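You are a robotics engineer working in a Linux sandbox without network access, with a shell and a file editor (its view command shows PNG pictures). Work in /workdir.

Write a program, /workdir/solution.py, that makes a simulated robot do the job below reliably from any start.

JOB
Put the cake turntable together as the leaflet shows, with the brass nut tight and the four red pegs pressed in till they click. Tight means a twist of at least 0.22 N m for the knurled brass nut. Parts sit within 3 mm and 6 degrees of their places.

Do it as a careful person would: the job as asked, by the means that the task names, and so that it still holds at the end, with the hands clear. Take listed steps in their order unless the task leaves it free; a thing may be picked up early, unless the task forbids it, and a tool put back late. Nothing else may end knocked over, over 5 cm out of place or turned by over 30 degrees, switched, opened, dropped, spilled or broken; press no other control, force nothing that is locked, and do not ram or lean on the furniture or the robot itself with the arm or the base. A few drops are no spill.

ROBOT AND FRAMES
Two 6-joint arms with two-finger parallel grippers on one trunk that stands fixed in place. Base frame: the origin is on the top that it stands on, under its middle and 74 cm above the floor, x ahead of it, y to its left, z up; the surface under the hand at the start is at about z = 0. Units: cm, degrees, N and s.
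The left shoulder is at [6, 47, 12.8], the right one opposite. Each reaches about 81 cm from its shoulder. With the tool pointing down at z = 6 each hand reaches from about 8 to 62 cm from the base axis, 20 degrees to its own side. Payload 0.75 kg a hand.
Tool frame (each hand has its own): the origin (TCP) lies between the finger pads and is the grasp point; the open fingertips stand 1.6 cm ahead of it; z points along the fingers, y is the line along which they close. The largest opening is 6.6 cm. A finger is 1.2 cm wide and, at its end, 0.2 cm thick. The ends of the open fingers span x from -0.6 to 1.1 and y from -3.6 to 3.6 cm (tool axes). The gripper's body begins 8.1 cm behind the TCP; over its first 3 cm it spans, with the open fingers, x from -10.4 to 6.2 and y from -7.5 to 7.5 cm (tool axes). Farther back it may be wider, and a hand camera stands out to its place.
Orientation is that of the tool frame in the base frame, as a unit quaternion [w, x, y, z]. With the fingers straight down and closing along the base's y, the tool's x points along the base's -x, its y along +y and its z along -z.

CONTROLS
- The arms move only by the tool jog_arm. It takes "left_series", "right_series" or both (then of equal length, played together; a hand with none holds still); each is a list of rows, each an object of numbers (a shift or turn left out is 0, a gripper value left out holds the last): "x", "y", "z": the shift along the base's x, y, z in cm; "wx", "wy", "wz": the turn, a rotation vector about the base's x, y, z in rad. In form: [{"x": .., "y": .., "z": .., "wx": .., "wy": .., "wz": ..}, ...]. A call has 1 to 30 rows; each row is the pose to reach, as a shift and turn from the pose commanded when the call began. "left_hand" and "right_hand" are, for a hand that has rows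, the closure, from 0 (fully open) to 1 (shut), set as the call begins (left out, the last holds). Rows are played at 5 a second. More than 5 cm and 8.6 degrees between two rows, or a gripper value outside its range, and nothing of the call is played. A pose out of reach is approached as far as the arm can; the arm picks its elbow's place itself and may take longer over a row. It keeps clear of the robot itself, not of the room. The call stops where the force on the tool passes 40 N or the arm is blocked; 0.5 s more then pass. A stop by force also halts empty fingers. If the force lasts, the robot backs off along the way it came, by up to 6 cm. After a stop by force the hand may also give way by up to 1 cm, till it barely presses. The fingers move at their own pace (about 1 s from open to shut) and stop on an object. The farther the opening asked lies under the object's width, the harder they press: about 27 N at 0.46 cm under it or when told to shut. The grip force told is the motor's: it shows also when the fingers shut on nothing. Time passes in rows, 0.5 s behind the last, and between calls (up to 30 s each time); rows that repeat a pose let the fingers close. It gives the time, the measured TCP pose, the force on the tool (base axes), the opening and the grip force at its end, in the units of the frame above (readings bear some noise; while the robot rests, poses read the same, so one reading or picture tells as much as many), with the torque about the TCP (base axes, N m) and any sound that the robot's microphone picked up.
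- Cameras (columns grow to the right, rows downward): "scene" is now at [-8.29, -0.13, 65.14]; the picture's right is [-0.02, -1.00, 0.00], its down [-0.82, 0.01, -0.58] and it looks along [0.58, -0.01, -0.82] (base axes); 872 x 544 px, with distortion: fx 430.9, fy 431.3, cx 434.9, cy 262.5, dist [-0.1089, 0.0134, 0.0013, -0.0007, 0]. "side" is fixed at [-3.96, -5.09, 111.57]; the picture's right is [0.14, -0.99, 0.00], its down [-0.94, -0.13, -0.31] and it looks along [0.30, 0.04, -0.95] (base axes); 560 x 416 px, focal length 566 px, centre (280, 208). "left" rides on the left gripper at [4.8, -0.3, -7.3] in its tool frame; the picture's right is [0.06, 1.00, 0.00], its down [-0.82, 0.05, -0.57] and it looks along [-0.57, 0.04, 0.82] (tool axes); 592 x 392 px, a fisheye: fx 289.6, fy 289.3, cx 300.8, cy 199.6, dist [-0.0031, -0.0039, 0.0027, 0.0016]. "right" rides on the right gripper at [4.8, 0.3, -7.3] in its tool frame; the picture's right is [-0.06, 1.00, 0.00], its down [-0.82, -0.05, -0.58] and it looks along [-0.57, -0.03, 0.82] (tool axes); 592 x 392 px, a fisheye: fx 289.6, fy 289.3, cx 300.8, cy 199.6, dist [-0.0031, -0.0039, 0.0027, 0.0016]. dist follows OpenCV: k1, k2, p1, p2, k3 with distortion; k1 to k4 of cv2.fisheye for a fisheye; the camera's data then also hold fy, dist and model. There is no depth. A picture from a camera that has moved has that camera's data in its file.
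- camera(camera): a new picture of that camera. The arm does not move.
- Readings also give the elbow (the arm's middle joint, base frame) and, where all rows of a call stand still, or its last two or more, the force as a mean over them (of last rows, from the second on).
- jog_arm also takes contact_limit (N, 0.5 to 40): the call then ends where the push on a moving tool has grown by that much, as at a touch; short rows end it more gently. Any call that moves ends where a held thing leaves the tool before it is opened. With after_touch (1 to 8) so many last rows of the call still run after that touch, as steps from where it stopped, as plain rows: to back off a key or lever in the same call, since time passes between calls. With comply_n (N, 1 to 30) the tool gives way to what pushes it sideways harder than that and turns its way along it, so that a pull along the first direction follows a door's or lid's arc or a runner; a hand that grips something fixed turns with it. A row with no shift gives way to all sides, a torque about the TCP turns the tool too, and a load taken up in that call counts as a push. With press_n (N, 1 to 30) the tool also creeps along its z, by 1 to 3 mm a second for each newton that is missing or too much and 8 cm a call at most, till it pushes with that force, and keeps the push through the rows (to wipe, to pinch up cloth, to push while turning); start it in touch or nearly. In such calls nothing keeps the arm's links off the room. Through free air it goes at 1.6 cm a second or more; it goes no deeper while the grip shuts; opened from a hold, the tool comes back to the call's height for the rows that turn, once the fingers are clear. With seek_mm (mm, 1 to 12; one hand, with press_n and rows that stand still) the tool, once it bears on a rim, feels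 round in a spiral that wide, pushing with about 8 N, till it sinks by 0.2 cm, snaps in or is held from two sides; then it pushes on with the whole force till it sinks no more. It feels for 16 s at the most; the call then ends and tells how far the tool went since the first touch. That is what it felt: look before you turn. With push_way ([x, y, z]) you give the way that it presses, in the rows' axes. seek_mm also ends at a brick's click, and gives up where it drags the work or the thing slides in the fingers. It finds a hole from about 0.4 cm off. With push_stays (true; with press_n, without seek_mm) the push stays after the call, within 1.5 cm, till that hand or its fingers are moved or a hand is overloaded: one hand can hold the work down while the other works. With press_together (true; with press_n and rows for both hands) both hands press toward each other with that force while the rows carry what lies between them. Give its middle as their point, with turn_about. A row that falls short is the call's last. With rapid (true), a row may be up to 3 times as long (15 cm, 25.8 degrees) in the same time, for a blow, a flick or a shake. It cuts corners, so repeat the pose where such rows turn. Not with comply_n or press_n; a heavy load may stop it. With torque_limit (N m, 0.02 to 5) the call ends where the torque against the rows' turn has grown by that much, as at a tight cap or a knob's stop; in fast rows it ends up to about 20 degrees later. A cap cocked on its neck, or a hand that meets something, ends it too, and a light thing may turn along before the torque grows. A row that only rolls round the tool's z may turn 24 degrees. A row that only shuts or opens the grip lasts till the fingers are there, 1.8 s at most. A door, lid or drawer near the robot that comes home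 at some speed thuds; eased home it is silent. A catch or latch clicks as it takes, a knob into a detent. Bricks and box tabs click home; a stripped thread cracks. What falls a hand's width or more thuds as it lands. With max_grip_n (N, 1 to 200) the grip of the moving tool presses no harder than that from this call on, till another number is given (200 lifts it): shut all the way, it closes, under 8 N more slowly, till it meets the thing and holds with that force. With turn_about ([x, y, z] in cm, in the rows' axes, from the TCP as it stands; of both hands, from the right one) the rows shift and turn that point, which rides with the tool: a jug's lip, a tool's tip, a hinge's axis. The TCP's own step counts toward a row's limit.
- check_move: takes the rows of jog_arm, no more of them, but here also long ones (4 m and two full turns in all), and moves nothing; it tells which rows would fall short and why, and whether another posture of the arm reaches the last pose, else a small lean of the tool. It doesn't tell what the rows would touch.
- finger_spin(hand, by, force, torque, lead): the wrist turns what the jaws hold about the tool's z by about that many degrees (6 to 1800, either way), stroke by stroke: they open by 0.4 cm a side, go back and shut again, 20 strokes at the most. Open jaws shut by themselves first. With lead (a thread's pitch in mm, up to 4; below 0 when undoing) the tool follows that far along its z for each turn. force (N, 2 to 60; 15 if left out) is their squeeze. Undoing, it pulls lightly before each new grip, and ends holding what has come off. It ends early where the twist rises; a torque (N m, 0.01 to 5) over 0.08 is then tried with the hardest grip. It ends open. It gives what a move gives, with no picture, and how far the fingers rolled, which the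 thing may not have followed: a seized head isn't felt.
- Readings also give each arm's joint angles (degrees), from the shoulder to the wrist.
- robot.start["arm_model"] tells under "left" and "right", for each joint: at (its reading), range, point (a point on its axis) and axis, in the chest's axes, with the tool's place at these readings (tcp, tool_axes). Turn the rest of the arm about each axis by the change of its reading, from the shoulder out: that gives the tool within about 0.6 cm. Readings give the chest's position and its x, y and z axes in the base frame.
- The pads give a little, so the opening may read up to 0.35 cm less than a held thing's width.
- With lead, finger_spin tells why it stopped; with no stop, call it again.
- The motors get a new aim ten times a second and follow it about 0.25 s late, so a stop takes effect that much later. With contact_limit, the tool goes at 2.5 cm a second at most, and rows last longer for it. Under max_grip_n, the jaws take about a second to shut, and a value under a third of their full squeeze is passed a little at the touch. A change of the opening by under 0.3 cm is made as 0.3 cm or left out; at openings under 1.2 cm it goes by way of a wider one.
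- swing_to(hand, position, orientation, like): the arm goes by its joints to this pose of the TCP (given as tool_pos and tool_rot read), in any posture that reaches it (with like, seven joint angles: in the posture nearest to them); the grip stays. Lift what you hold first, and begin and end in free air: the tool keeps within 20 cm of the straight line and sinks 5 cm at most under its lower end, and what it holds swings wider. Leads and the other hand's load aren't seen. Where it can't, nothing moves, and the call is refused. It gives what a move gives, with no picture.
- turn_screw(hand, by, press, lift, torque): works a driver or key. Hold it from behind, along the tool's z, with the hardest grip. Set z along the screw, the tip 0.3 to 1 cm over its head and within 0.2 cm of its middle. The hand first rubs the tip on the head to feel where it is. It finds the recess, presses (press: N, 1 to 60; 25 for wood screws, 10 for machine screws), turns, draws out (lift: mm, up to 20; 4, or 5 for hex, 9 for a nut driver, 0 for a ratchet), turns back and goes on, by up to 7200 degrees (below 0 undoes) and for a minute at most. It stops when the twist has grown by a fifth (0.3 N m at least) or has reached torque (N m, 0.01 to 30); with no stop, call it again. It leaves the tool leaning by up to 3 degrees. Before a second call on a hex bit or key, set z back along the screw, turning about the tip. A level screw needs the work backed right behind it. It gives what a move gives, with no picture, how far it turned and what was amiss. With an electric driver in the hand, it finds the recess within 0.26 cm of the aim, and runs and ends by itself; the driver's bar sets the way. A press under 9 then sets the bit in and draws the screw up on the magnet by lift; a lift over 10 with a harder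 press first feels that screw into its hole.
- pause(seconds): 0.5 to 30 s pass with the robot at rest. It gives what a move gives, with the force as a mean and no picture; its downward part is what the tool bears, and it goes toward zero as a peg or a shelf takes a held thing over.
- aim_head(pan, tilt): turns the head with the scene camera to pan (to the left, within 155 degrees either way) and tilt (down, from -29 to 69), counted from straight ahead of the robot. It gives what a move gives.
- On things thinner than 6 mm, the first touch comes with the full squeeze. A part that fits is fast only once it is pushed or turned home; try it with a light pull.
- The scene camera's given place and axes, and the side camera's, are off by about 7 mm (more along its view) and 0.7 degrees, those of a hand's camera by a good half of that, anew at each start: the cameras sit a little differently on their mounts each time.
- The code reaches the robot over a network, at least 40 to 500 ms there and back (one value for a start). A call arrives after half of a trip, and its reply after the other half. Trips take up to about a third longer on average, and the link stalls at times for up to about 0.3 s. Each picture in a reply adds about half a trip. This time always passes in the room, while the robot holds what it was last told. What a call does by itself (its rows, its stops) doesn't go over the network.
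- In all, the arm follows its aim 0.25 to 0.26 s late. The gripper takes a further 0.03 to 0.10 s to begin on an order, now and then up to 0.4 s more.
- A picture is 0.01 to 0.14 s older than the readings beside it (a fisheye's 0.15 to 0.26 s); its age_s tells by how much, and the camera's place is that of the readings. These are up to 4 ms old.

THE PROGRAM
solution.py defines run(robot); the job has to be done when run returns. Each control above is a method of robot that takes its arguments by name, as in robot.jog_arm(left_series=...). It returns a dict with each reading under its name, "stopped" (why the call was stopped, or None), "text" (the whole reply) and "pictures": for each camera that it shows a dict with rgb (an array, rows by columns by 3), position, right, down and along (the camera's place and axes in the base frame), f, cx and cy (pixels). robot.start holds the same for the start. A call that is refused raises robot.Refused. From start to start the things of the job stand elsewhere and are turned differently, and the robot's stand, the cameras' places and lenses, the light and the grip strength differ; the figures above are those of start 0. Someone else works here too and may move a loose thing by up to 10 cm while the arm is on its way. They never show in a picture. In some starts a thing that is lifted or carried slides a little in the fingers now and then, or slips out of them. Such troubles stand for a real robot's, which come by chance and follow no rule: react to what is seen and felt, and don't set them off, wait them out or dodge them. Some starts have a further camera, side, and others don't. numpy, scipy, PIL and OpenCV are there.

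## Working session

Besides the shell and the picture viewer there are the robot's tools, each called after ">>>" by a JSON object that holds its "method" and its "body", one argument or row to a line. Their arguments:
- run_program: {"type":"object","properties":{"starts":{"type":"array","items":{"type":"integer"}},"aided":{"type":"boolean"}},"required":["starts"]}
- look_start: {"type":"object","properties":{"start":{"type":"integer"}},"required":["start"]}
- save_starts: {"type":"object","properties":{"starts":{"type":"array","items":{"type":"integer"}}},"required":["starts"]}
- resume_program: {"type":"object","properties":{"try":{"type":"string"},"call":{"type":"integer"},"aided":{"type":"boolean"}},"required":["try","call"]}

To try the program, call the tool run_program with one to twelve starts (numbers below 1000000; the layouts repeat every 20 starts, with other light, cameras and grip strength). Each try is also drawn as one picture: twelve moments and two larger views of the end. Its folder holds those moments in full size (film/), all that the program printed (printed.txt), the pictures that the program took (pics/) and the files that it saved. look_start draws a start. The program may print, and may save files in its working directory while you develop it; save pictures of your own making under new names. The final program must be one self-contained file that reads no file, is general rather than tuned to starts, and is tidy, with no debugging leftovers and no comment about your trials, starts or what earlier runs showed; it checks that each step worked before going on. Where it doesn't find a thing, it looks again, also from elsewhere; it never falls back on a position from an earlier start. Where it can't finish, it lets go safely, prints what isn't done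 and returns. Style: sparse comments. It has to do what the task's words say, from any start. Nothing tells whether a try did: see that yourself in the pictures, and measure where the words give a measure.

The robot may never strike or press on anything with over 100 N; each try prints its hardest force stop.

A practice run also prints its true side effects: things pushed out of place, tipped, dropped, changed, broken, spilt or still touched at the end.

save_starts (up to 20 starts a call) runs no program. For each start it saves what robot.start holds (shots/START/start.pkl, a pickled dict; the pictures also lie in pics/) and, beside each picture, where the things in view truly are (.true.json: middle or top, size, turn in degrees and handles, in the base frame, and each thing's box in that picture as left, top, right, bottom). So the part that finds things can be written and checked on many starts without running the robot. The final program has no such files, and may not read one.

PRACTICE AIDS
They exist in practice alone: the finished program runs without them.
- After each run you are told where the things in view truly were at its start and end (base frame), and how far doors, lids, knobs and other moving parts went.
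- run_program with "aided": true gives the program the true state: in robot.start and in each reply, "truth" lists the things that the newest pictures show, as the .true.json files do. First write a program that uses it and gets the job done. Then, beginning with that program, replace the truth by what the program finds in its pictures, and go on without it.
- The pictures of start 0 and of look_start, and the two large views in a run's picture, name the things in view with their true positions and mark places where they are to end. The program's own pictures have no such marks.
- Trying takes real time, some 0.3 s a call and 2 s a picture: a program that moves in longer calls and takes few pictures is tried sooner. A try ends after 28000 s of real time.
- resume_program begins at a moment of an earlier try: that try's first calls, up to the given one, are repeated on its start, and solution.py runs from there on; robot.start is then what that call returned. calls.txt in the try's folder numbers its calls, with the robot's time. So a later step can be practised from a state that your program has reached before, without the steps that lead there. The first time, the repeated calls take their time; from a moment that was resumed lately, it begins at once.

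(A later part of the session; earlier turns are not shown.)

>>> {"method": "run_program", "body": {
  "starts": [105,112,118,121,124,125,126,127,128,129,130,131],
  "aided": true
}}

```text
start 105: the program ran to its end; ended at 272 s after 195 calls; force stops 0; side effects: none; picture: runs/032_start105/film.png
truly, at the start (base frame, cm): turntable base middle [42.2, 3.0, 5.7], turned -90.0 degrees; roller middle [25.0, -4.0, 3.5], turned 0.0 degrees; roller middle [25.0, -8.7, 3.5], turned 0.0 degrees; roller middle [25.0, -13.4, 3.5], turned 0.0 degrees; roller middle [25.0, -18.1, 3.5], turned 0.0 degrees; roller middle [25.0, -22.8, 3.5], turned 0.0 degrees; roller middle [25.0, -27.5, 3.5], turned 0.0 degrees; roller middle [25.0, -32.2, 3.5], turned 0.0 degrees; roller middle [25.0, -36.9, 3.5], turned 0.0 degrees; roller cover middle [42.4, -27.0, 2.1], turned -80.0 degrees; steel spindle middle [24.2, 17.8, 3.7], turned -90.0 degrees; turntable platter middle [41.4, 33.0, 2.7], turned -90.0 degrees; knurled brass nut middle [25.4, 8.5, 2.0], turned -90.0 degrees; stop peg middle [24.2, 36.2, 3.4], turned -90.0 degrees; stop peg middle [24.2, 31.6, 3.4], turned -90.0 degrees; stop peg middle [24.2, 27.0, 3.4], turned -90.0 degrees
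truly, at the end (base frame, cm): turntable base middle [40.7, 5.9, 5.7], turned -79.0 degrees; roller middle [47.9, 7.3, 7.1], turned 11.0 degrees; roller middle [39.3, 13.0, 7.1], turned 102.0 degrees; roller middle [44.8, 12.0, 7.1], turned 56.0 degrees; roller middle [34.6, 9.9, 7.1], turned -34.0 degrees; roller middle [46.8, 1.8, 7.1], turned -34.0 degrees; roller middle [33.6, 4.5, 7.1], turned 11.0 degrees; roller middle [42.2, -1.3, 7.1], turned -79.0 degrees; roller middle [25.0, -36.9, 3.5], turned 0.0 degrees; roller cover middle [42.4, -27.0, 2.1], turned -80.0 degrees; steel spindle middle [24.2, 17.8, 3.7], turned -90.0 degrees; turntable platter middle [41.4, 33.0, 2.7], turned -90.0 degrees; knurled brass nut middle [25.4, 8.5, 2.0], turned -90.0 degrees; stop peg middle [24.2, 36.2, 3.4], turned -90.0 degrees; stop peg middle [24.2, 31.6, 3.4], turned -90.0 degrees; stop peg middle [24.2, 27.0, 3.4], turned -90.0 degrees
[179] TROUBLE the roller did not go in
[191] TROUBLE the pockets are out of reach
[191] TROUBLE the pockets are out of reach
[191] TROUBLE the pockets are out of reach
[191] TROUBLE the pockets are out of reach
[191] TROUBLE the pockets are out of reach
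[191] TROUBLE the pockets are out of reach
Gave up: the pockets are out of reach
Not done: 1 rollers, the cover, the nut, the spindle, the platter, 4 pegs

start 112: the program ran to its end; ended at 789 s after 544 calls; force stops 0; side effects: none; picture: runs/032_start112/film.png
truly, at the start (base frame, cm): turntable base middle [40.7, 2.4, 5.7], turned -91.0 degrees; roller middle [23.3, -4.2, 3.5], turned -1.0 degrees; roller middle [23.2, -8.9, 3.5], turned -1.0 degrees; roller middle [23.1, -13.6, 3.5], turned -1.0 degrees; roller middle [23.0, -18.3, 3.5], turned -1.0 degrees; roller middle [22.9, -23.0, 3.5], turned -1.0 degrees; roller middle [22.8, -27.7, 3.5], turned -1.0 degrees; roller middle [22.7, -32.4, 3.5], turned -1.0 degrees; roller middle [22.6, -37.1, 3.5], turned -1.0 degrees; roller cover middle [40.2, -27.6, 2.1], turned -81.0 degrees; steel spindle middle [23.0, 17.6, 3.7], turned -91.0 degrees; turntable platter middle [40.5, 32.4, 2.7], turned -91.0 degrees; knurled brass nut middle [24.0, 8.3, 2.0], turned -91.0 degrees; stop peg middle [23.4, 36.0, 3.4], turned -91.0 degrees; stop peg middle [23.3, 31.4, 3.4], turned -91.0 degrees; stop peg middle [23.2, 26.8, 3.4], turned -91.0 degrees
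truly, at the end (base frame, cm): turntable base middle [39.4, 4.8, 5.7], turned -84.0 degrees; roller middle [46.7, 5.5, 7.1], turned 6.0 degrees; roller middle [38.7, 12.1, 7.1], turned 96.0 degrees; roller middle [44.0, 10.4, 7.1], turned 51.0 degrees; roller middle [33.8, 9.3, 7.1], turned -39.0 degrees; roller middle [45.1, 0.1, 7.1], turned -39.0 degrees; roller middle [32.1, 4.0, 7.1], turned 6.0 degrees; roller middle [40.1, -2.6, 7.1], turned -85.0 degrees; roller middle [34.7, -0.8, 7.1], turned 51.0 degrees; roller cover middle [39.3, 4.7, 8.1], turned -40.0 degrees; steel spindle middle [39.4, 4.8, 9.3], turned -99.0 degrees; turntable platter middle [39.5, 4.7, 9.9], turned -81.0 degrees; knurled brass nut middle [39.4, 4.8, 9.4], turned -118.0 degrees; stop peg middle [43.3, 10.1, 11.6], turned -82.0 degrees; stop peg middle [34.1, 8.6, 11.6], turned -92.0 degrees; stop peg middle [35.6, -0.6, 11.6], turned -104.0 degrees
[65] TROUBLE the roller did not go in
The turntable is assembled.

start 118: the program ran to its end; ended at 673 s after 453 calls; force stops 0; side effects: none; picture: runs/032_start118/film.png
truly, at the start (base frame, cm): turntable base middle [37.2, 3.0, 5.7], turned -90.0 degrees; roller middle [20.0, -4.0, 3.5], turned 0.0 degrees; roller middle [20.0, -8.7, 3.5], turned 0.0 degrees; roller middle [20.0, -13.4, 3.5], turned 0.0 degrees; roller middle [20.0, -18.1, 3.5], turned 0.0 degrees; roller middle [20.0, -22.8, 3.5], turned 0.0 degrees; roller middle [20.0, -27.5, 3.5], turned 0.0 degrees; roller middle [20.0, -32.2, 3.5], turned 0.0 degrees; roller middle [20.0, -36.9, 3.5], turned 0.0 degrees; roller cover middle [37.4, -27.0, 2.1], turned -80.0 degrees; steel spindle middle [19.2, 17.8, 3.7], turned -90.0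 degrees; turntable platter middle [36.4, 33.0, 2.7], turned -90.0 degrees; knurled brass nut middle [20.4, 8.5, 2.0], turned -90.0 degrees; stop peg middle [19.2, 36.2, 3.4], turned -90.0 degrees; stop peg middle [19.2, 31.6, 3.4], turned -90.0 degrees; stop peg middle [19.2, 27.0, 3.4], turned -90.0 degrees
truly, at the end (base frame, cm): turntable base middle [36.5, 3.0, 5.7], turned -94.0 degrees; roller middle [37.1, 10.3, 7.1], turned 86.0 degrees; roller middle [42.1, 7.9, 7.1], turned 41.0 degrees; roller middle [43.9, 2.5, 7.1], turned -4.0 degrees; roller middle [31.8, 8.5, 7.1], turned -49.0 degrees; roller middle [41.3, -2.6, 7.1], turned -49.0 degrees; roller middle [29.3, 3.5, 7.1], turned -4.0 degrees; roller middle [36.0, -4.3, 7.1], turned -94.0 degrees; roller middle [31.0, -1.7, 7.1], turned 41.0 degrees; roller cover middle [36.5, 3.0, 8.1], turned -51.0 degrees; steel spindle middle [36.5, 3.0, 9.3], turned -90.0 degrees; turntable platter middle [36.6, 3.1, 9.9], turned -88.0 degrees; knurled brass nut middle [36.5, 3.0, 9.4], turned -107.0 degrees; stop peg middle [41.1, 7.9, 11.6], turned -75.0 degrees; stop peg middle [31.7, 7.6, 11.6], turned -84.0 degrees; stop peg middle [32.0, -1.7, 11.6], turned -94.0 degrees
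The turntable is assembled.

start 121: the program ran to its end; ended at 742 s after 546 calls; force stops 0; side effects: none; picture: runs/032_start121/film.png
truly, at the start (base frame, cm): turntable base middle [40.3, 2.6, 5.7], turned -90.0 degrees; roller middle [23.1, -4.4, 3.5], turned 0.0 degrees; roller middle [23.1, -9.1, 3.5], turned 0.0 degrees; roller middle [23.1, -13.8, 3.5], turned 0.0 degrees; roller middle [23.1, -18.5, 3.5], turned 0.0 degrees; roller middle [23.0, -23.2, 3.5], turned 0.0 degrees; roller middle [23.0, -27.9, 3.5], turned 0.0 degrees; roller middle [23.0, -32.6, 3.5], turned 0.0 degrees; roller middle [23.0, -37.3, 3.5], turned 0.0 degrees; roller cover middle [40.4, -27.4, 2.1], turned -80.0 degrees; steel spindle middle [22.4, 17.4, 3.7], turned -90.0 degrees; turntable platter middle [39.6, 32.6, 2.7], turned -90.0 degrees; knurled brass nut middle [23.5, 8.1, 2.0], turned -90.0 degrees; stop peg middle [22.4, 35.8, 3.4], turned -90.0 degrees; stop peg middle [22.4, 31.2, 3.4], turned -90.0 degrees; stop peg middle [22.4, 26.6, 3.4], turned -90.0 degrees
truly, at the end (base frame, cm): turntable base middle [38.7, 5.1, 5.7], turned -83.0 degrees; roller middle [46.0, 5.9, 7.1], turned 7.0 degrees; roller middle [37.9, 12.3, 7.1], turned 97.0 degrees; roller middle [43.2, 10.8, 7.1], turned 52.0 degrees; roller middle [33.0, 9.6, 7.1], turned -38.0 degrees; roller middle [44.4, 0.5, 7.1], turned -38.0 degrees; roller middle [31.5, 4.3, 7.1], turned 7.0 degrees; roller middle [39.5, -2.3, 7.1], turned -84.0 degrees; roller middle [34.1, -0.7, 7.1], turned 52.0 degrees; roller cover middle [38.6, 5.1, 8.1], turned -40.0 degrees; steel spindle middle [38.7, 5.1, 9.3], turned -90.0 degrees; turntable platter middle [38.8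, 5.0, 9.9], turned -88.0 degrees; knurled brass nut middle [38.7, 5.1, 9.4], turned -117.0 degrees; stop peg middle [43.3, 9.8, 11.6], turned -91.0 degrees; stop peg middle [34.0, 9.5, 11.6], turned -100.0 degrees; stop peg middle [34.3, 0.2, 11.6], turned -102.0 degrees
The turntable is assembled.

start 124: the program ran to its end; ended at 924 s after 507 calls; force stops 0; side effects: none; picture: runs/032_start124/film.png
truly, at the start (base frame, cm): turntable base middle [41.7, 2.1, 5.7], turned -91.0 degrees; roller middle [24.4, -4.7, 3.5], turned -1.0 degrees; roller middle [24.3, -9.4, 3.5], turned -1.0 degrees; roller middle [24.3, -14.1, 3.5], turned -1.0 degrees; roller middle [24.2, -18.8, 3.5], turned -1.0 degrees; roller middle [24.2, -23.5, 3.5], turned -1.0 degrees; roller middle [24.1, -28.2, 3.5], turned -1.0 degrees; roller middle [24.1, -32.9, 3.5], turned -1.0 degrees; roller middle [24.0, -37.6, 3.5], turned -1.0 degrees; roller cover middle [41.5, -27.9, 2.1], turned -81.0 degrees; steel spindle middle [23.9, 17.1, 3.7], turned -91.0 degrees; turntable platter middle [41.2, 32.1, 2.7], turned -91.0 degrees; knurled brass nut middle [24.9, 7.8, 2.0], turned -91.0 degrees; stop peg middle [24.1, 35.5, 3.4], turned -91.0 degrees; stop peg middle [24.0, 30.9, 3.4], turned -91.0 degrees; stop peg middle [24.0, 26.3, 3.4], turned -91.0 degrees
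truly, at the end (base frame, cm): turntable base middle [39.4, 5.2, 5.7], turned -83.0 degrees; roller middle [46.6, 6.1, 7.1], turned 7.0 degrees; roller middle [38.5, 12.5, 7.1], turned 97.0 degrees; roller middle [43.9, 11.0, 7.1], turned 52.0 degrees; roller middle [33.7, 9.6, 7.1], turned -38.0 degrees; roller middle [45.2, 0.7, 7.1], turned -38.0 degrees; roller middle [32.2, 4.3, 7.1], turned 7.0 degrees; roller middle [40.3, -2.2, 7.1], turned -83.0 degrees; roller middle [34.8, -0.6, 7.1], turned 52.0 degrees; roller cover middle [39.4, 5.2, 8.1], turned -38.0 degrees; steel spindle middle [39.3, 5.2, 9.3], turned -102.0 degrees; turntable platter middle [39.4, 5.2, 9.9], turned -79.0 degrees; knurled brass nut middle [39.4, 5.2, 9.4], turned -121.0 degrees; stop peg middle [43.0, 10.7, 11.7], turned -78.0 degrees; stop peg middle [33.9, 9.0, 11.6], turned -91.0 degrees; stop peg middle [35.6, -0.2, 11.6], turned -96.0 degrees
[484] TROUBLE the peg did not go in
The turntable is assembled.

start 125: the program ran to its end; ended at 727 s after 510 calls; force stops 0; side effects: none; picture: runs/032_start125/film.png
truly, at the start (base frame, cm): turntable base middle [42.2, 3.0, 5.7], turned -90.0 degrees; roller middle [25.0, -4.0, 3.5], turned 0.0 degrees; roller middle [25.0, -8.7, 3.5], turned 0.0 degrees; roller middle [25.0, -13.4, 3.5], turned 0.0 degrees; roller middle [25.0, -18.1, 3.5], turned 0.0 degrees; roller middle [25.0, -22.8, 3.5], turned 0.0 degrees; roller middle [25.0, -27.5, 3.5], turned 0.0 degrees; roller middle [25.0, -32.2, 3.5], turned 0.0 degrees; roller middle [25.0, -36.9, 3.5], turned 0.0 degrees; roller cover middle [42.4, -27.0, 2.1], turned -80.0 degrees; steel spindle middle [24.2, 17.8, 3.7], turned -90.0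 degrees; turntable platter middle [41.4, 33.0, 2.7], turned -90.0 degrees; knurled brass nut middle [25.4, 8.5, 2.0], turned -90.0 degrees; stop peg middle [24.2, 36.2, 3.4], turned -90.0 degrees; stop peg middle [24.2, 31.6, 3.4], turned -90.0 degrees; stop peg middle [24.2, 27.0, 3.4], turned -90.0 degrees
truly, at the end (base frame, cm): turntable base middle [39.7, 6.2, 5.7], turned -83.0 degrees; roller middle [47.0, 7.1, 7.1], turned 7.0 degrees; roller middle [38.8, 13.4, 7.1], turned 97.0 degrees; roller middle [44.2, 11.8, 7.1], turned 52.0 degrees; roller middle [34.0, 10.6, 7.1], turned -38.0 degrees; roller middle [45.5, 1.6, 7.1], turned -38.0 degrees; roller middle [32.4, 5.3, 7.1], turned 7.0 degrees; roller middle [40.6, -1.2, 7.1], turned -83.0 degrees; roller middle [35.1, 0.3, 7.1], turned 52.0 degrees; roller cover middle [39.7, 6.2, 8.1], turned -39.0 degrees; steel spindle middle [39.7, 6.2, 9.3], turned -87.0 degrees; turntable platter middle [39.8, 6.1, 9.9], turned -79.0 degrees; knurled brass nut middle [39.7, 6.2, 9.4], turned -119.0 degrees; stop peg middle [43.5, 11.6, 11.6], turned -83.0 degrees; stop peg middle [34.3, 9.8, 11.6], turned -93.0 degrees; stop peg middle [36.1, 0.6, 11.6], turned -103.0 degrees
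[467] TROUBLE the peg did not go in
The turntable is assembled.

start 126: the program ran to its end; ended at 700 s after 514 calls; force stops 0; side effects: none; picture: runs/032_start126/film.png
truly, at the start (base frame, cm): turntable base middle [37.2, 3.0, 5.7], turned -90.0 degrees; roller middle [20.0, -4.0, 3.5], turned 0.0 degrees; roller middle [20.0, -8.7, 3.5], turned 0.0 degrees; roller middle [20.0, -13.4, 3.5], turned 0.0 degrees; roller middle [20.0, -18.1, 3.5], turned 0.0 degrees; roller middle [20.0, -22.8, 3.5], turned 0.0 degrees; roller middle [20.0, -27.5, 3.5], turned 0.0 degrees; roller middle [20.0, -32.2, 3.5], turned 0.0 degrees; roller middle [20.0, -36.9, 3.5], turned 0.0 degrees; roller cover middle [37.4, -27.0, 2.1], turned -80.0 degrees; steel spindle middle [19.2, 17.8, 3.7], turned -90.0 degrees; turntable platter middle [36.4, 33.0, 2.7], turned -90.0 degrees; knurled brass nut middle [20.4, 8.5, 2.0], turned -90.0 degrees; stop peg middle [19.2, 36.2, 3.4], turned -90.0 degrees; stop peg middle [19.2, 31.6, 3.4], turned -90.0 degrees; stop peg middle [19.2, 27.0, 3.4], turned -90.0 degrees
truly, at the end (base frame, cm): turntable base middle [37.2, 3.0, 5.7], turned -90.0 degrees; roller middle [37.2, 10.3, 7.1], turned 90.0 degrees; roller middle [42.4, 8.2, 7.1], turned 45.0 degrees; roller middle [44.5, 3.0, 7.1], turned 0.0 degrees; roller middle [32.1, 8.1, 7.1], turned -45.0 degrees; roller middle [42.4, -2.2, 7.1], turned -45.0 degrees; roller middle [29.8, 3.0, 7.1], turned 0.0 degrees; roller middle [37.2, -4.4, 7.1], turned -91.0 degrees; roller middle [31.9, -2.2, 7.1], turned 44.0 degrees; roller cover middle [37.2, 3.0, 8.1], turned -46.0 degrees; steel spindle middle [37.2, 3.0, 9.3], turned -89.0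 degrees; turntable platter middle [37.3, 2.9, 9.9], turned -94.0 degrees; knurled brass nut middle [37.2, 3.0, 9.4], turned -100.0 degrees; stop peg middle [42.2, 7.3, 11.6], turned -74.0 degrees; stop peg middle [32.9, 7.9, 11.6], turned -88.0 degrees; stop peg middle [32.3, -1.4, 11.7], turned -98.0 degrees
[67] TROUBLE the base was not where it had been
[407] TROUBLE the peg did not go in
The turntable is assembled.

start 127: the program ran to its end; ended at 738 s after 491 calls; force stops 0; side effects: none; picture: runs/032_start127/film.png
truly, at the start (base frame, cm): turntable base middle [42.2, 3.0, 5.7], turned -90.0 degrees; roller middle [25.0, -4.0, 3.5], turned 0.0 degrees; roller middle [25.0, -8.7, 3.5], turned 0.0 degrees; roller middle [25.0, -13.4, 3.5], turned 0.0 degrees; roller middle [25.0, -18.1, 3.5], turned 0.0 degrees; roller middle [25.0, -22.8, 3.5], turned 0.0 degrees; roller middle [25.0, -27.5, 3.5], turned 0.0 degrees; roller middle [25.0, -32.2, 3.5], turned 0.0 degrees; roller middle [25.0, -36.9, 3.5], turned 0.0 degrees; roller cover middle [42.4, -27.0, 2.1], turned -80.0 degrees; steel spindle middle [24.2, 17.8, 3.7], turned -90.0 degrees; turntable platter middle [41.4, 33.0, 2.7], turned -90.0 degrees; knurled brass nut middle [25.4, 8.5, 2.0], turned -90.0 degrees; stop peg middle [24.2, 36.2, 3.4], turned -90.0 degrees; stop peg middle [24.2, 31.6, 3.4], turned -90.0 degrees; stop peg middle [24.2, 27.0, 3.4], turned -90.0 degrees
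truly, at the end (base frame, cm): turntable base middle [39.5, 6.2, 5.7], turned -80.0 degrees; roller middle [46.8, 7.5, 7.1], turned 10.0 degrees; roller middle [38.2, 13.3, 7.1], turned 100.0 degrees; roller middle [43.7, 12.2, 7.1], turned 55.0 degrees; roller middle [33.6, 10.4, 7.1], turned -35.0 degrees; roller middle [45.6, 2.0, 7.1], turned -35.0 degrees; roller middle [32.3, 5.0, 7.1], turned 10.0 degrees; roller middle [40.8, -1.0, 7.1], turned -80.0 degrees; roller middle [35.3, 0.2, 7.1], turned 55.0 degrees; roller cover middle [39.5, 6.3, 8.1], turned -35.0 degrees; steel spindle middle [39.5, 6.2, 9.3], turned -97.0 degrees; turntable platter middle [39.6, 6.2, 9.9], turned -82.0 degrees; knurled brass nut middle [39.5, 6.2, 9.4], turned -118.0 degrees; stop peg middle [43.5, 11.5, 11.7], turned -89.0 degrees; stop peg middle [34.3, 10.1, 11.6], turned -102.0 degrees; stop peg middle [35.6, 0.9, 11.6], turned -104.0 degrees
The turntable is assembled.

start 128: the program ran to its end; ended at 732 s after 474 calls; force stops 0; side effects: none; picture: runs/032_start128/film.png
truly, at the start (base frame, cm): turntable base middle [38.8, 7.2, 5.7], turned -86.0 degrees; roller middle [22.7, -5.0, 3.5], turned -1.0 degrees; roller middle [22.6, -9.7, 3.5], turned -1.0 degrees; roller middle [22.5, -14.4, 3.5], turned -1.0 degrees; roller middle [22.4, -19.1, 3.5], turned -1.0 degrees; roller middle [22.2, -23.8, 3.5], turned -1.0 degrees; roller middle [22.1, -28.5, 3.5], turned -1.0 degrees; roller middle [22.0, -33.2, 3.5], turned -1.0 degrees; roller middle [21.9, -37.9, 3.5], turned -1.0 degrees; roller cover middle [39.5, -28.4, 2.1], turned -81.0 degrees; steel spindle middle [22.4, 16.8, 3.7], turned -91.0 degrees; turntable platter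 middle [40.0, 31.6, 2.7], turned -91.0 degrees; knurled brass nut middle [23.4, 7.5, 2.0], turned -91.0 degrees; stop peg middle [22.9, 35.2, 3.4], turned -91.0 degrees; stop peg middle [22.8, 30.6, 3.4], turned -91.0 degrees; stop peg middle [22.7, 26.0, 3.4], turned -91.0 degrees
truly, at the end (base frame, cm): turntable base middle [38.7, 7.2, 5.7], turned -87.0 degrees; roller middle [46.1, 7.6, 7.1], turned 3.0 degrees; roller middle [38.3, 14.5, 7.1], turned 93.0 degrees; roller middle [43.6, 12.7, 7.1], turned 48.0 degrees; roller middle [33.3, 12.0, 7.1], turned -42.0 degrees; roller middle [44.2, 2.4, 7.1], turned -42.0 degrees; roller middle [31.4, 6.9, 7.1], turned 3.0 degrees; roller middle [39.1, -0.1, 7.1], turned -87.0 degrees; roller middle [33.8, 1.8, 7.1], turned 48.0 degrees; roller cover middle [38.6, 7.2, 8.1], turned -43.0 degrees; steel spindle middle [38.7, 7.2, 9.3], turned -93.0 degrees; turntable platter middle [38.8, 7.1, 9.9], turned -92.0 degrees; knurled brass nut middle [38.7, 7.2, 9.4], turned -131.0 degrees; stop peg middle [43.6, 11.7, 11.7], turned -86.0 degrees; stop peg middle [34.3, 11.9, 11.6], turned -100.0 degrees; stop peg middle [34.0, 2.6, 11.7], turned -102.0 degrees
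[367] TROUBLE the peg did not go in
The turntable is assembled.

start 129: the program ran to its end; ended at 826 s after 454 calls; force stops 0; side effects: none; picture: runs/032_start129/film.png
truly, at the start (base frame, cm): turntable base middle [41.8, -2.9, 5.7], turned -90.0 degrees; roller middle [24.6, -9.8, 3.5], turned 0.0 degrees; roller middle [24.6, -14.5, 3.5], turned 0.0 degrees; roller middle [24.5, -19.2, 3.5], turned 0.0 degrees; roller middle [24.5, -23.9, 3.5], turned 0.0 degrees; roller middle [24.5, -28.6, 3.5], turned 0.0 degrees; roller middle [24.4, -33.3, 3.5], turned 0.0 degrees; roller middle [24.4, -38.0, 3.5], turned 0.0 degrees; roller middle [24.4, -42.7, 3.5], turned 0.0 degrees; roller cover middle [41.8, -32.9, 2.1], turned -80.0 degrees; steel spindle middle [23.9, 12.0, 3.7], turned -90.0 degrees; turntable platter middle [41.2, 27.1, 2.7], turned -90.0 degrees; knurled brass nut middle [25.1, 2.7, 2.0], turned -90.0 degrees; stop peg middle [24.1, 30.4, 3.4], turned -90.0 degrees; stop peg middle [24.0, 25.8, 3.4], turned -90.0 degrees; stop peg middle [24.0, 21.2, 3.4], turned -90.0 degrees
truly, at the end (base frame, cm): turntable base middle [37.8, 4.2, 5.7], turned -92.0 degrees; roller middle [45.1, 3.9, 7.1], turned -2.0 degrees; roller middle [38.0, 11.4, 7.1], turned 88.0 degrees; roller middle [43.2, 9.2, 7.1], turned 43.0 degrees; roller middle [32.8, 9.5, 7.1], turned -47.0 degrees; roller middle [42.8, -1.2, 7.1], turned -47.0 degrees; roller middle [30.4, 4.4, 7.1], turned -2.0 degrees; roller middle [37.5, -3.2, 7.1], turned -92.0 degrees; roller middle [32.4, -0.9, 7.1], turned 43.0 degrees; roller cover middle [37.8, 4.2, 8.1], turned -47.0 degrees; steel spindle middle [37.8, 4.2, 9.3], turned -88.0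 degrees; turntable platter middle [37.8, 4.1, 9.9], turned -92.0 degrees; knurled brass nut middle [37.8, 4.2, 9.4], turned -146.0 degrees; stop peg middle [42.6, 8.6, 11.6], turned -79.0 degrees; stop peg middle [33.3, 8.9, 11.6], turned -96.0 degrees; stop peg middle [33.0, -0.4, 11.6], turned -97.0 degrees
The turntable is assembled.

start 130: the program ran to its end; ended at 675 s after 458 calls; force stops 0; side effects: none; picture: runs/032_start130/film.png
truly, at the start (base frame, cm): turntable base middle [42.2, 3.0, 5.7], turned -90.0 degrees; roller middle [25.0, -4.0, 3.5], turned 0.0 degrees; roller middle [25.0, -8.7, 3.5], turned 0.0 degrees; roller middle [25.0, -13.4, 3.5], turned 0.0 degrees; roller middle [25.0, -18.1, 3.5], turned 0.0 degrees; roller middle [25.0, -22.8, 3.5], turned 0.0 degrees; roller middle [25.0, -27.5, 3.5], turned 0.0 degrees; roller middle [25.0, -32.2, 3.5], turned 0.0 degrees; roller middle [25.0, -36.9, 3.5], turned 0.0 degrees; roller cover middle [42.4, -27.0, 2.1], turned -80.0 degrees; steel spindle middle [24.2, 17.8, 3.7], turned -90.0 degrees; turntable platter middle [41.4, 33.0, 2.7], turned -90.0 degrees; knurled brass nut middle [25.4, 8.5, 2.0], turned -90.0 degrees; stop peg middle [24.2, 36.2, 3.4], turned -90.0 degrees; stop peg middle [24.2, 31.6, 3.4], turned -90.0 degrees; stop peg middle [24.2, 27.0, 3.4], turned -90.0 degrees
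truly, at the end (base frame, cm): turntable base middle [39.7, 6.3, 5.7], turned -81.0 degrees; roller middle [47.0, 7.4, 7.1], turned 9.0 degrees; roller middle [38.7, 13.5, 7.1], turned 99.0 degrees; roller middle [44.0, 12.1, 7.1], turned 54.0 degrees; roller middle [33.9, 10.5, 7.1], turned -36.0 degrees; roller middle [45.7, 1.9, 7.1], turned -36.0 degrees; roller middle [32.5, 5.1, 7.1], turned 9.0 degrees; roller middle [40.9, -1.0, 7.1], turned -81.0 degrees; roller middle [35.4, 0.3, 7.1], turned 54.0 degrees; roller cover middle [39.7, 6.2, 8.1], turned -36.0 degrees; steel spindle middle [39.7, 6.3, 9.3], turned -98.0 degrees; turntable platter middle [39.8, 6.2, 9.9], turned -81.0 degrees; knurled brass nut middle [39.7, 6.3, 9.4], turned -116.0 degrees; stop peg middle [43.7, 11.5, 11.7], turned -82.0 degrees; stop peg middle [34.5, 10.1, 11.6], turned -97.0 degrees; stop peg middle [35.9, 0.9, 11.6], turned -100.0 degrees
The turntable is assembled.

start 131: the program ran to its end; ended at 720 s after 495 calls; force stops 0; side effects: none; picture: runs/032_start131/film.png
truly, at the start (base frame, cm): turntable base middle [42.4, 0.3, 5.7], turned -90.0 degrees; roller middle [25.0, -4.0, 3.5], turned 0.0 degrees; roller middle [25.0, -8.7, 3.5], turned 0.0 degrees; roller middle [25.0, -13.4, 3.5], turned 0.0 degrees; roller middle [25.0, -18.1, 3.5], turned 0.0 degrees; roller middle [25.0, -22.8, 3.5], turned 0.0 degrees; roller middle [25.0, -27.5, 3.5], turned 0.0 degrees; roller middle [25.0, -32.2, 3.5], turned 0.0 degrees; roller middle [25.0, -36.9, 3.5], turned 0.0 degrees; roller cover middle [42.4, -27.0, 2.1], turned -80.0 degrees; steel spindle middle [24.2, 17.8, 3.7], turned -90.0 degrees; turntable platter middle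 [41.4, 33.0, 2.7], turned -90.0 degrees; knurled brass nut middle [25.4, 8.5, 2.0], turned -90.0 degrees; stop peg middle [24.2, 36.2, 3.4], turned -90.0 degrees; stop peg middle [24.2, 31.6, 3.4], turned -90.0 degrees; stop peg middle [24.2, 27.0, 3.4], turned -90.0 degrees
truly, at the end (base frame, cm): turntable base middle [39.1, 4.7, 5.7], turned -84.0 degrees; roller middle [46.3, 5.4, 7.1], turned 5.0 degrees; roller middle [38.3, 12.0, 7.1], turned 96.0 degrees; roller middle [43.7, 10.4, 7.1], turned 50.0 degrees; roller middle [33.5, 9.3, 7.1], turned -39.0 degrees; roller middle [44.8, 0.1, 7.1], turned -40.0 degrees; roller middle [31.8, 4.0, 7.1], turned 6.0 degrees; roller middle [39.8, -2.6, 7.1], turned -85.0 degrees; roller middle [34.4, -0.9, 7.1], turned 50.0 degrees; roller cover middle [39.0, 4.7, 8.1], turned -39.0 degrees; steel spindle middle [39.1, 4.7, 9.3], turned -100.0 degrees; turntable platter middle [39.2, 4.7, 9.9], turned -78.0 degrees; knurled brass nut middle [39.1, 4.7, 9.4], turned 52.0 degrees; stop peg middle [42.7, 10.3, 11.7], turned -80.0 degrees; stop peg middle [33.6, 8.2, 11.6], turned -94.0 degrees; stop peg middle [35.6, -0.9, 11.6], turned -106.0 degrees
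[476] TROUBLE the peg did not go in
The turntable is assembled.
```

```bash
cd /workdir; ls; wc -l src/*; cat runs/032_start105/said.txt | cut -c1-200 | tail -80
```

```text
__pycache__
an1.py
an2.py
an3.py
an4.py
an5.py
an6.py
b1.py
b2.py
b3.py
base0.py
build.py
bundle.py
dev.py
dig.py
e1.py
e2.py
e3.py
e4.py
e5.py
kin.py
lib.py
m1.png
m2.png
mont.py
pic.py
pics
runs
said.txt
shots
solution.py
src
src_v1
src_v2
src_v3
src_v4
start0
sub.py
t1.py
t10.py
t11.py
t12.py
t13.py
t14.py
t15.py
t16.py
t17.py
t2.py
t3.py
t4.py
t5.py
t6.py
t7.py
t8.py
t9.py
t_pl.py
t_plan.py
t_scene.py
vis0.py
x1.py
x2.py
x3.py
x4.py
x5.py
   91 src/a_geometry.py
  260 src/b_vision.py
  248 src/c_shapes.py
   55 src/d_survey.py
  349 src/e_arm.py
  830 src/f_job.py
 1833 total
[128 180s] to go [ 0.    0.64 -4.17]
[130 182s] held [ 0.07 -0.01 -0.07  0.34  0.    0.3 ] 61 0.92 1.29
[130 182s] right base [40.37  6.75  7.47] rv[-0.1  0.1 10.8] 77 0.86 [ 0.  -0.2 -0.2  2.3 -0.5 -0.4]
[130 182s] to go [ 0.24  0.1  -1.72]
[135 188s] settled [-0.04  0.03 -2.6 ]
[137 192s] down 0.86 [-0.03 -0.23 -0.86] [10.6 12.9  4. ]
[141 196s] right base [40.36  6.74  7.46] rv[ 0.1  0.  10.8] 147 0.88 [ 0.  -0.1 -0.2  2.3 -0.5 -0.6]
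[141 196s] sits [-0.05 -0.05  0.02 -0.01 -0.01 -0.36] 50 1.0
[141 196s] [([46.8, 1.8, 7.1], -34.0, 30)]
[141 196s] ===== fit_roller
[143 200s] right rack [ 25.1  -19.98   3.78] rv[ 0.  -0.  -0.3] 298 1.0 [ 0.  -0.  -0.5  2.4 -0.1 -0.6]
[144 202s] miss [ 0.02  0.05 -0.05  0.04 -0.04 -0.31]
[145 202s] right rack [ 25.07 -19.97   3.85] rv[ 0.   0.  -0.1] 292 0.97 [ 0.   0.1 -0.5  2.4 -0.2 -0.6]
[146 204s] miss [ 0.05  0.05 -0.06  0.22 -0.05  0.11]
[147 204s] right rack [ 25.08 -19.97   3.81] rv[-0.   0.  -0.1] 288 0.96 [ 0.   0.1 -0.4  2.4 -0.3 -0.6]
[149 208s] width roller 1.29 [-0.03 -0.    0.77] rv[ 0.  0. 90.]
[151 212s] held [ 0.17  0.02  0.16 -1.1  -0.   -0.28] 64 0.91 1.29
[151 212s] right base [40.44  6.65  7.4 ] rv[-0.   0.  11.5] 115 0.94 [ 0.   0.1 -0.6  2.3 -0.4 -0.8]
[151 212s] to go [ 0.07 -0.07 -2.88]
[153 214s] held [ 0.17  0.02  0.16 -1.14 -0.   -0.35] 64 0.84 1.29
[153 214s] right base [40.51  6.56  7.44] rv[ 0.  -0.1 11.1] 113 0.89 [ 0.   0.1 -0.5  2.3 -0.3 -0.8]
[153 214s] to go [-0.03  0.   -2.56]
[153 214s] settled [-0.03  0.   -2.56]
[154 216s] down 0.35 [-0.02  0.07 -0.35] [10.4 14.3  0.2]
[158 221s] right base [40.42  6.62  7.37] rv[ 0.1  0.  11.2] 156 0.91 [ 0.   0.1 -0.5  2.3 -0.3 -0.8]
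[158 221s] sits [ 0.01 -0.    0.04 -0.    0.   -0.65] 48 1.0
[158 221s] [([33.6, 4.5, 7.1], 11.0, 7)]
[158 221s] ===== fit_roller
[160 225s] right rack [ 25.07 -19.97   3.79] rv[-0.  -0.   0.2] 350 0.99 [ 0.   0.2 -0.6  2.5 -0.  -1. ]
[161 228s] miss [ 0.04 -0.1   0.47  0.27 -0.69  0.15]
[162 228s] right rack [ 25.09 -19.91   3.82] rv[-0.   0.   0.3] 336 0.97 [ 0.   0.2 -0.6  2.6 -0.1 -1. ]
[163 229s] miss [ 0.2   0.   -0.02 -0.02 -0.   -0.29]
[165 230s] right rack [ 25.11 -19.93   3.86] rv[0.  0.  0.2] 332 0.97 [ 0.   0.2 -0.5  2.5 -0.2 -1. ]
[167 234s] width roller 1.29 [-0.03 -0.    0.57] rv[ 0.  0. 90.]
[169 238s] held [-0.01  0.02 -0.03 -0.92  0.   -0.16] 58 0.93 1.29
[169 238s] right base [40.39  6.71  7.39] rv[ 0.   0.  11.3] 105 0.93 [ 0.  -0.  -0.6  2.4 -0.2 -1.1]
[169 238s] to go [ 0.08  0.22 -3.37]
[171 240s] held [-0.    0.01 -0.03 -0.2  -0.    0.07] 58 0.95 1.29
[171 240s] right base [40.44  6.75  7.48] rv[ 0.  -0.  11.4] 85 0.92 [ 0.   0.1 -0.6  2.4 -0.2 -1.1]
[171 240s] to go [ 0.01  0.11 -2.49]
[175 244s] settled [-0.03 -0.   -2.73]
[177 249s] down 1.93 [-0.1  -0.38 -1.93] [-3.1 -4.1 14.9]
[179 251s] TROUBLE the roller did not go in
[180 253s] ===== fit_roller
[182 254s] held [ 0.    0.01 -0.04 -0.42  0.   -0.13] 58 0.81 1.29
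[182 254s] right base [40.58  6.61  7.39] rv[-0.1  0.3 11. ] 139 0.92 [ 0.   0.1 -0.7  2.2 -0.4 -1. ]
[182 254s] to go [-0.03 -0.21 -4.71]
[184 256s] held [ 0.    0.   -0.05  0.13 -0.    0.22] 59 0.93 1.29
[184 256s] right base [40.52  6.77  7.46] rv[-0.1 -0.  11.3] 86 0.92 [ 0.   0.2 -0.7  2.2 -0.4 -1. ]
[184 256s] to go [ 0.05  0.22 -2.46]
[185 257s] settled [ 0.05  0.02 -2.37]
[187 261s] down 0.53 [ 0.01 -0.03 -0.53] [-2.2  0.8 16.8]
[191 264s] right base [40.51  6.74  7.44] rv[-0.  -0.1 11.3] 129 0.93 [ 0.   0.2 -0.6  2.3 -0.4 -1. ]
[191 264s] sits [ 0.02  0.04  0.01  0.02  0.   -0.22] 48 1.0
[191 264s] [([42.2, -1.3, 7.1], -79.0, 0)]
[191 264s] ===== fit_roller
[191 264s] TROUBLE the pockets are out of reach
[191 264s] ===== fit_roller
[191 264s] TROUBLE the pockets are out of reach
[191 264s] ===== fit_roller
[191 264s] TROUBLE the pockets are out of reach
[191 264s] ===== fit_roller
[191 264s] TROUBLE the pockets are out of reach
[191 264s] ===== fit_roller
[191 264s] TROUBLE the pockets are out of reach
[191 264s] ===== fit_roller
[191 264s] TROUBLE the pockets are out of reach
Traceback (most recent call last):
  File "solution.py", line 1824, in work
    step()
    ~~~~^^
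  File "solution.py", line 1802, in assemble
    self.persist(self.fit_roller if self.in_rack else self.fit_cover)
    ~~~~~~~~~~~~^^^^^^^^^^^^^^^^^^^^^^^^^^^^^^^^^^^^^^^^^^^^^^^^^^^^^
  File "solution.py", line 1787, in persist
    return step()
  File "solution.py", line 1462, in fit_roller
    raise Failed('the pockets are out of reach')
<run_path>.Failed: the pockets are out of reach
```

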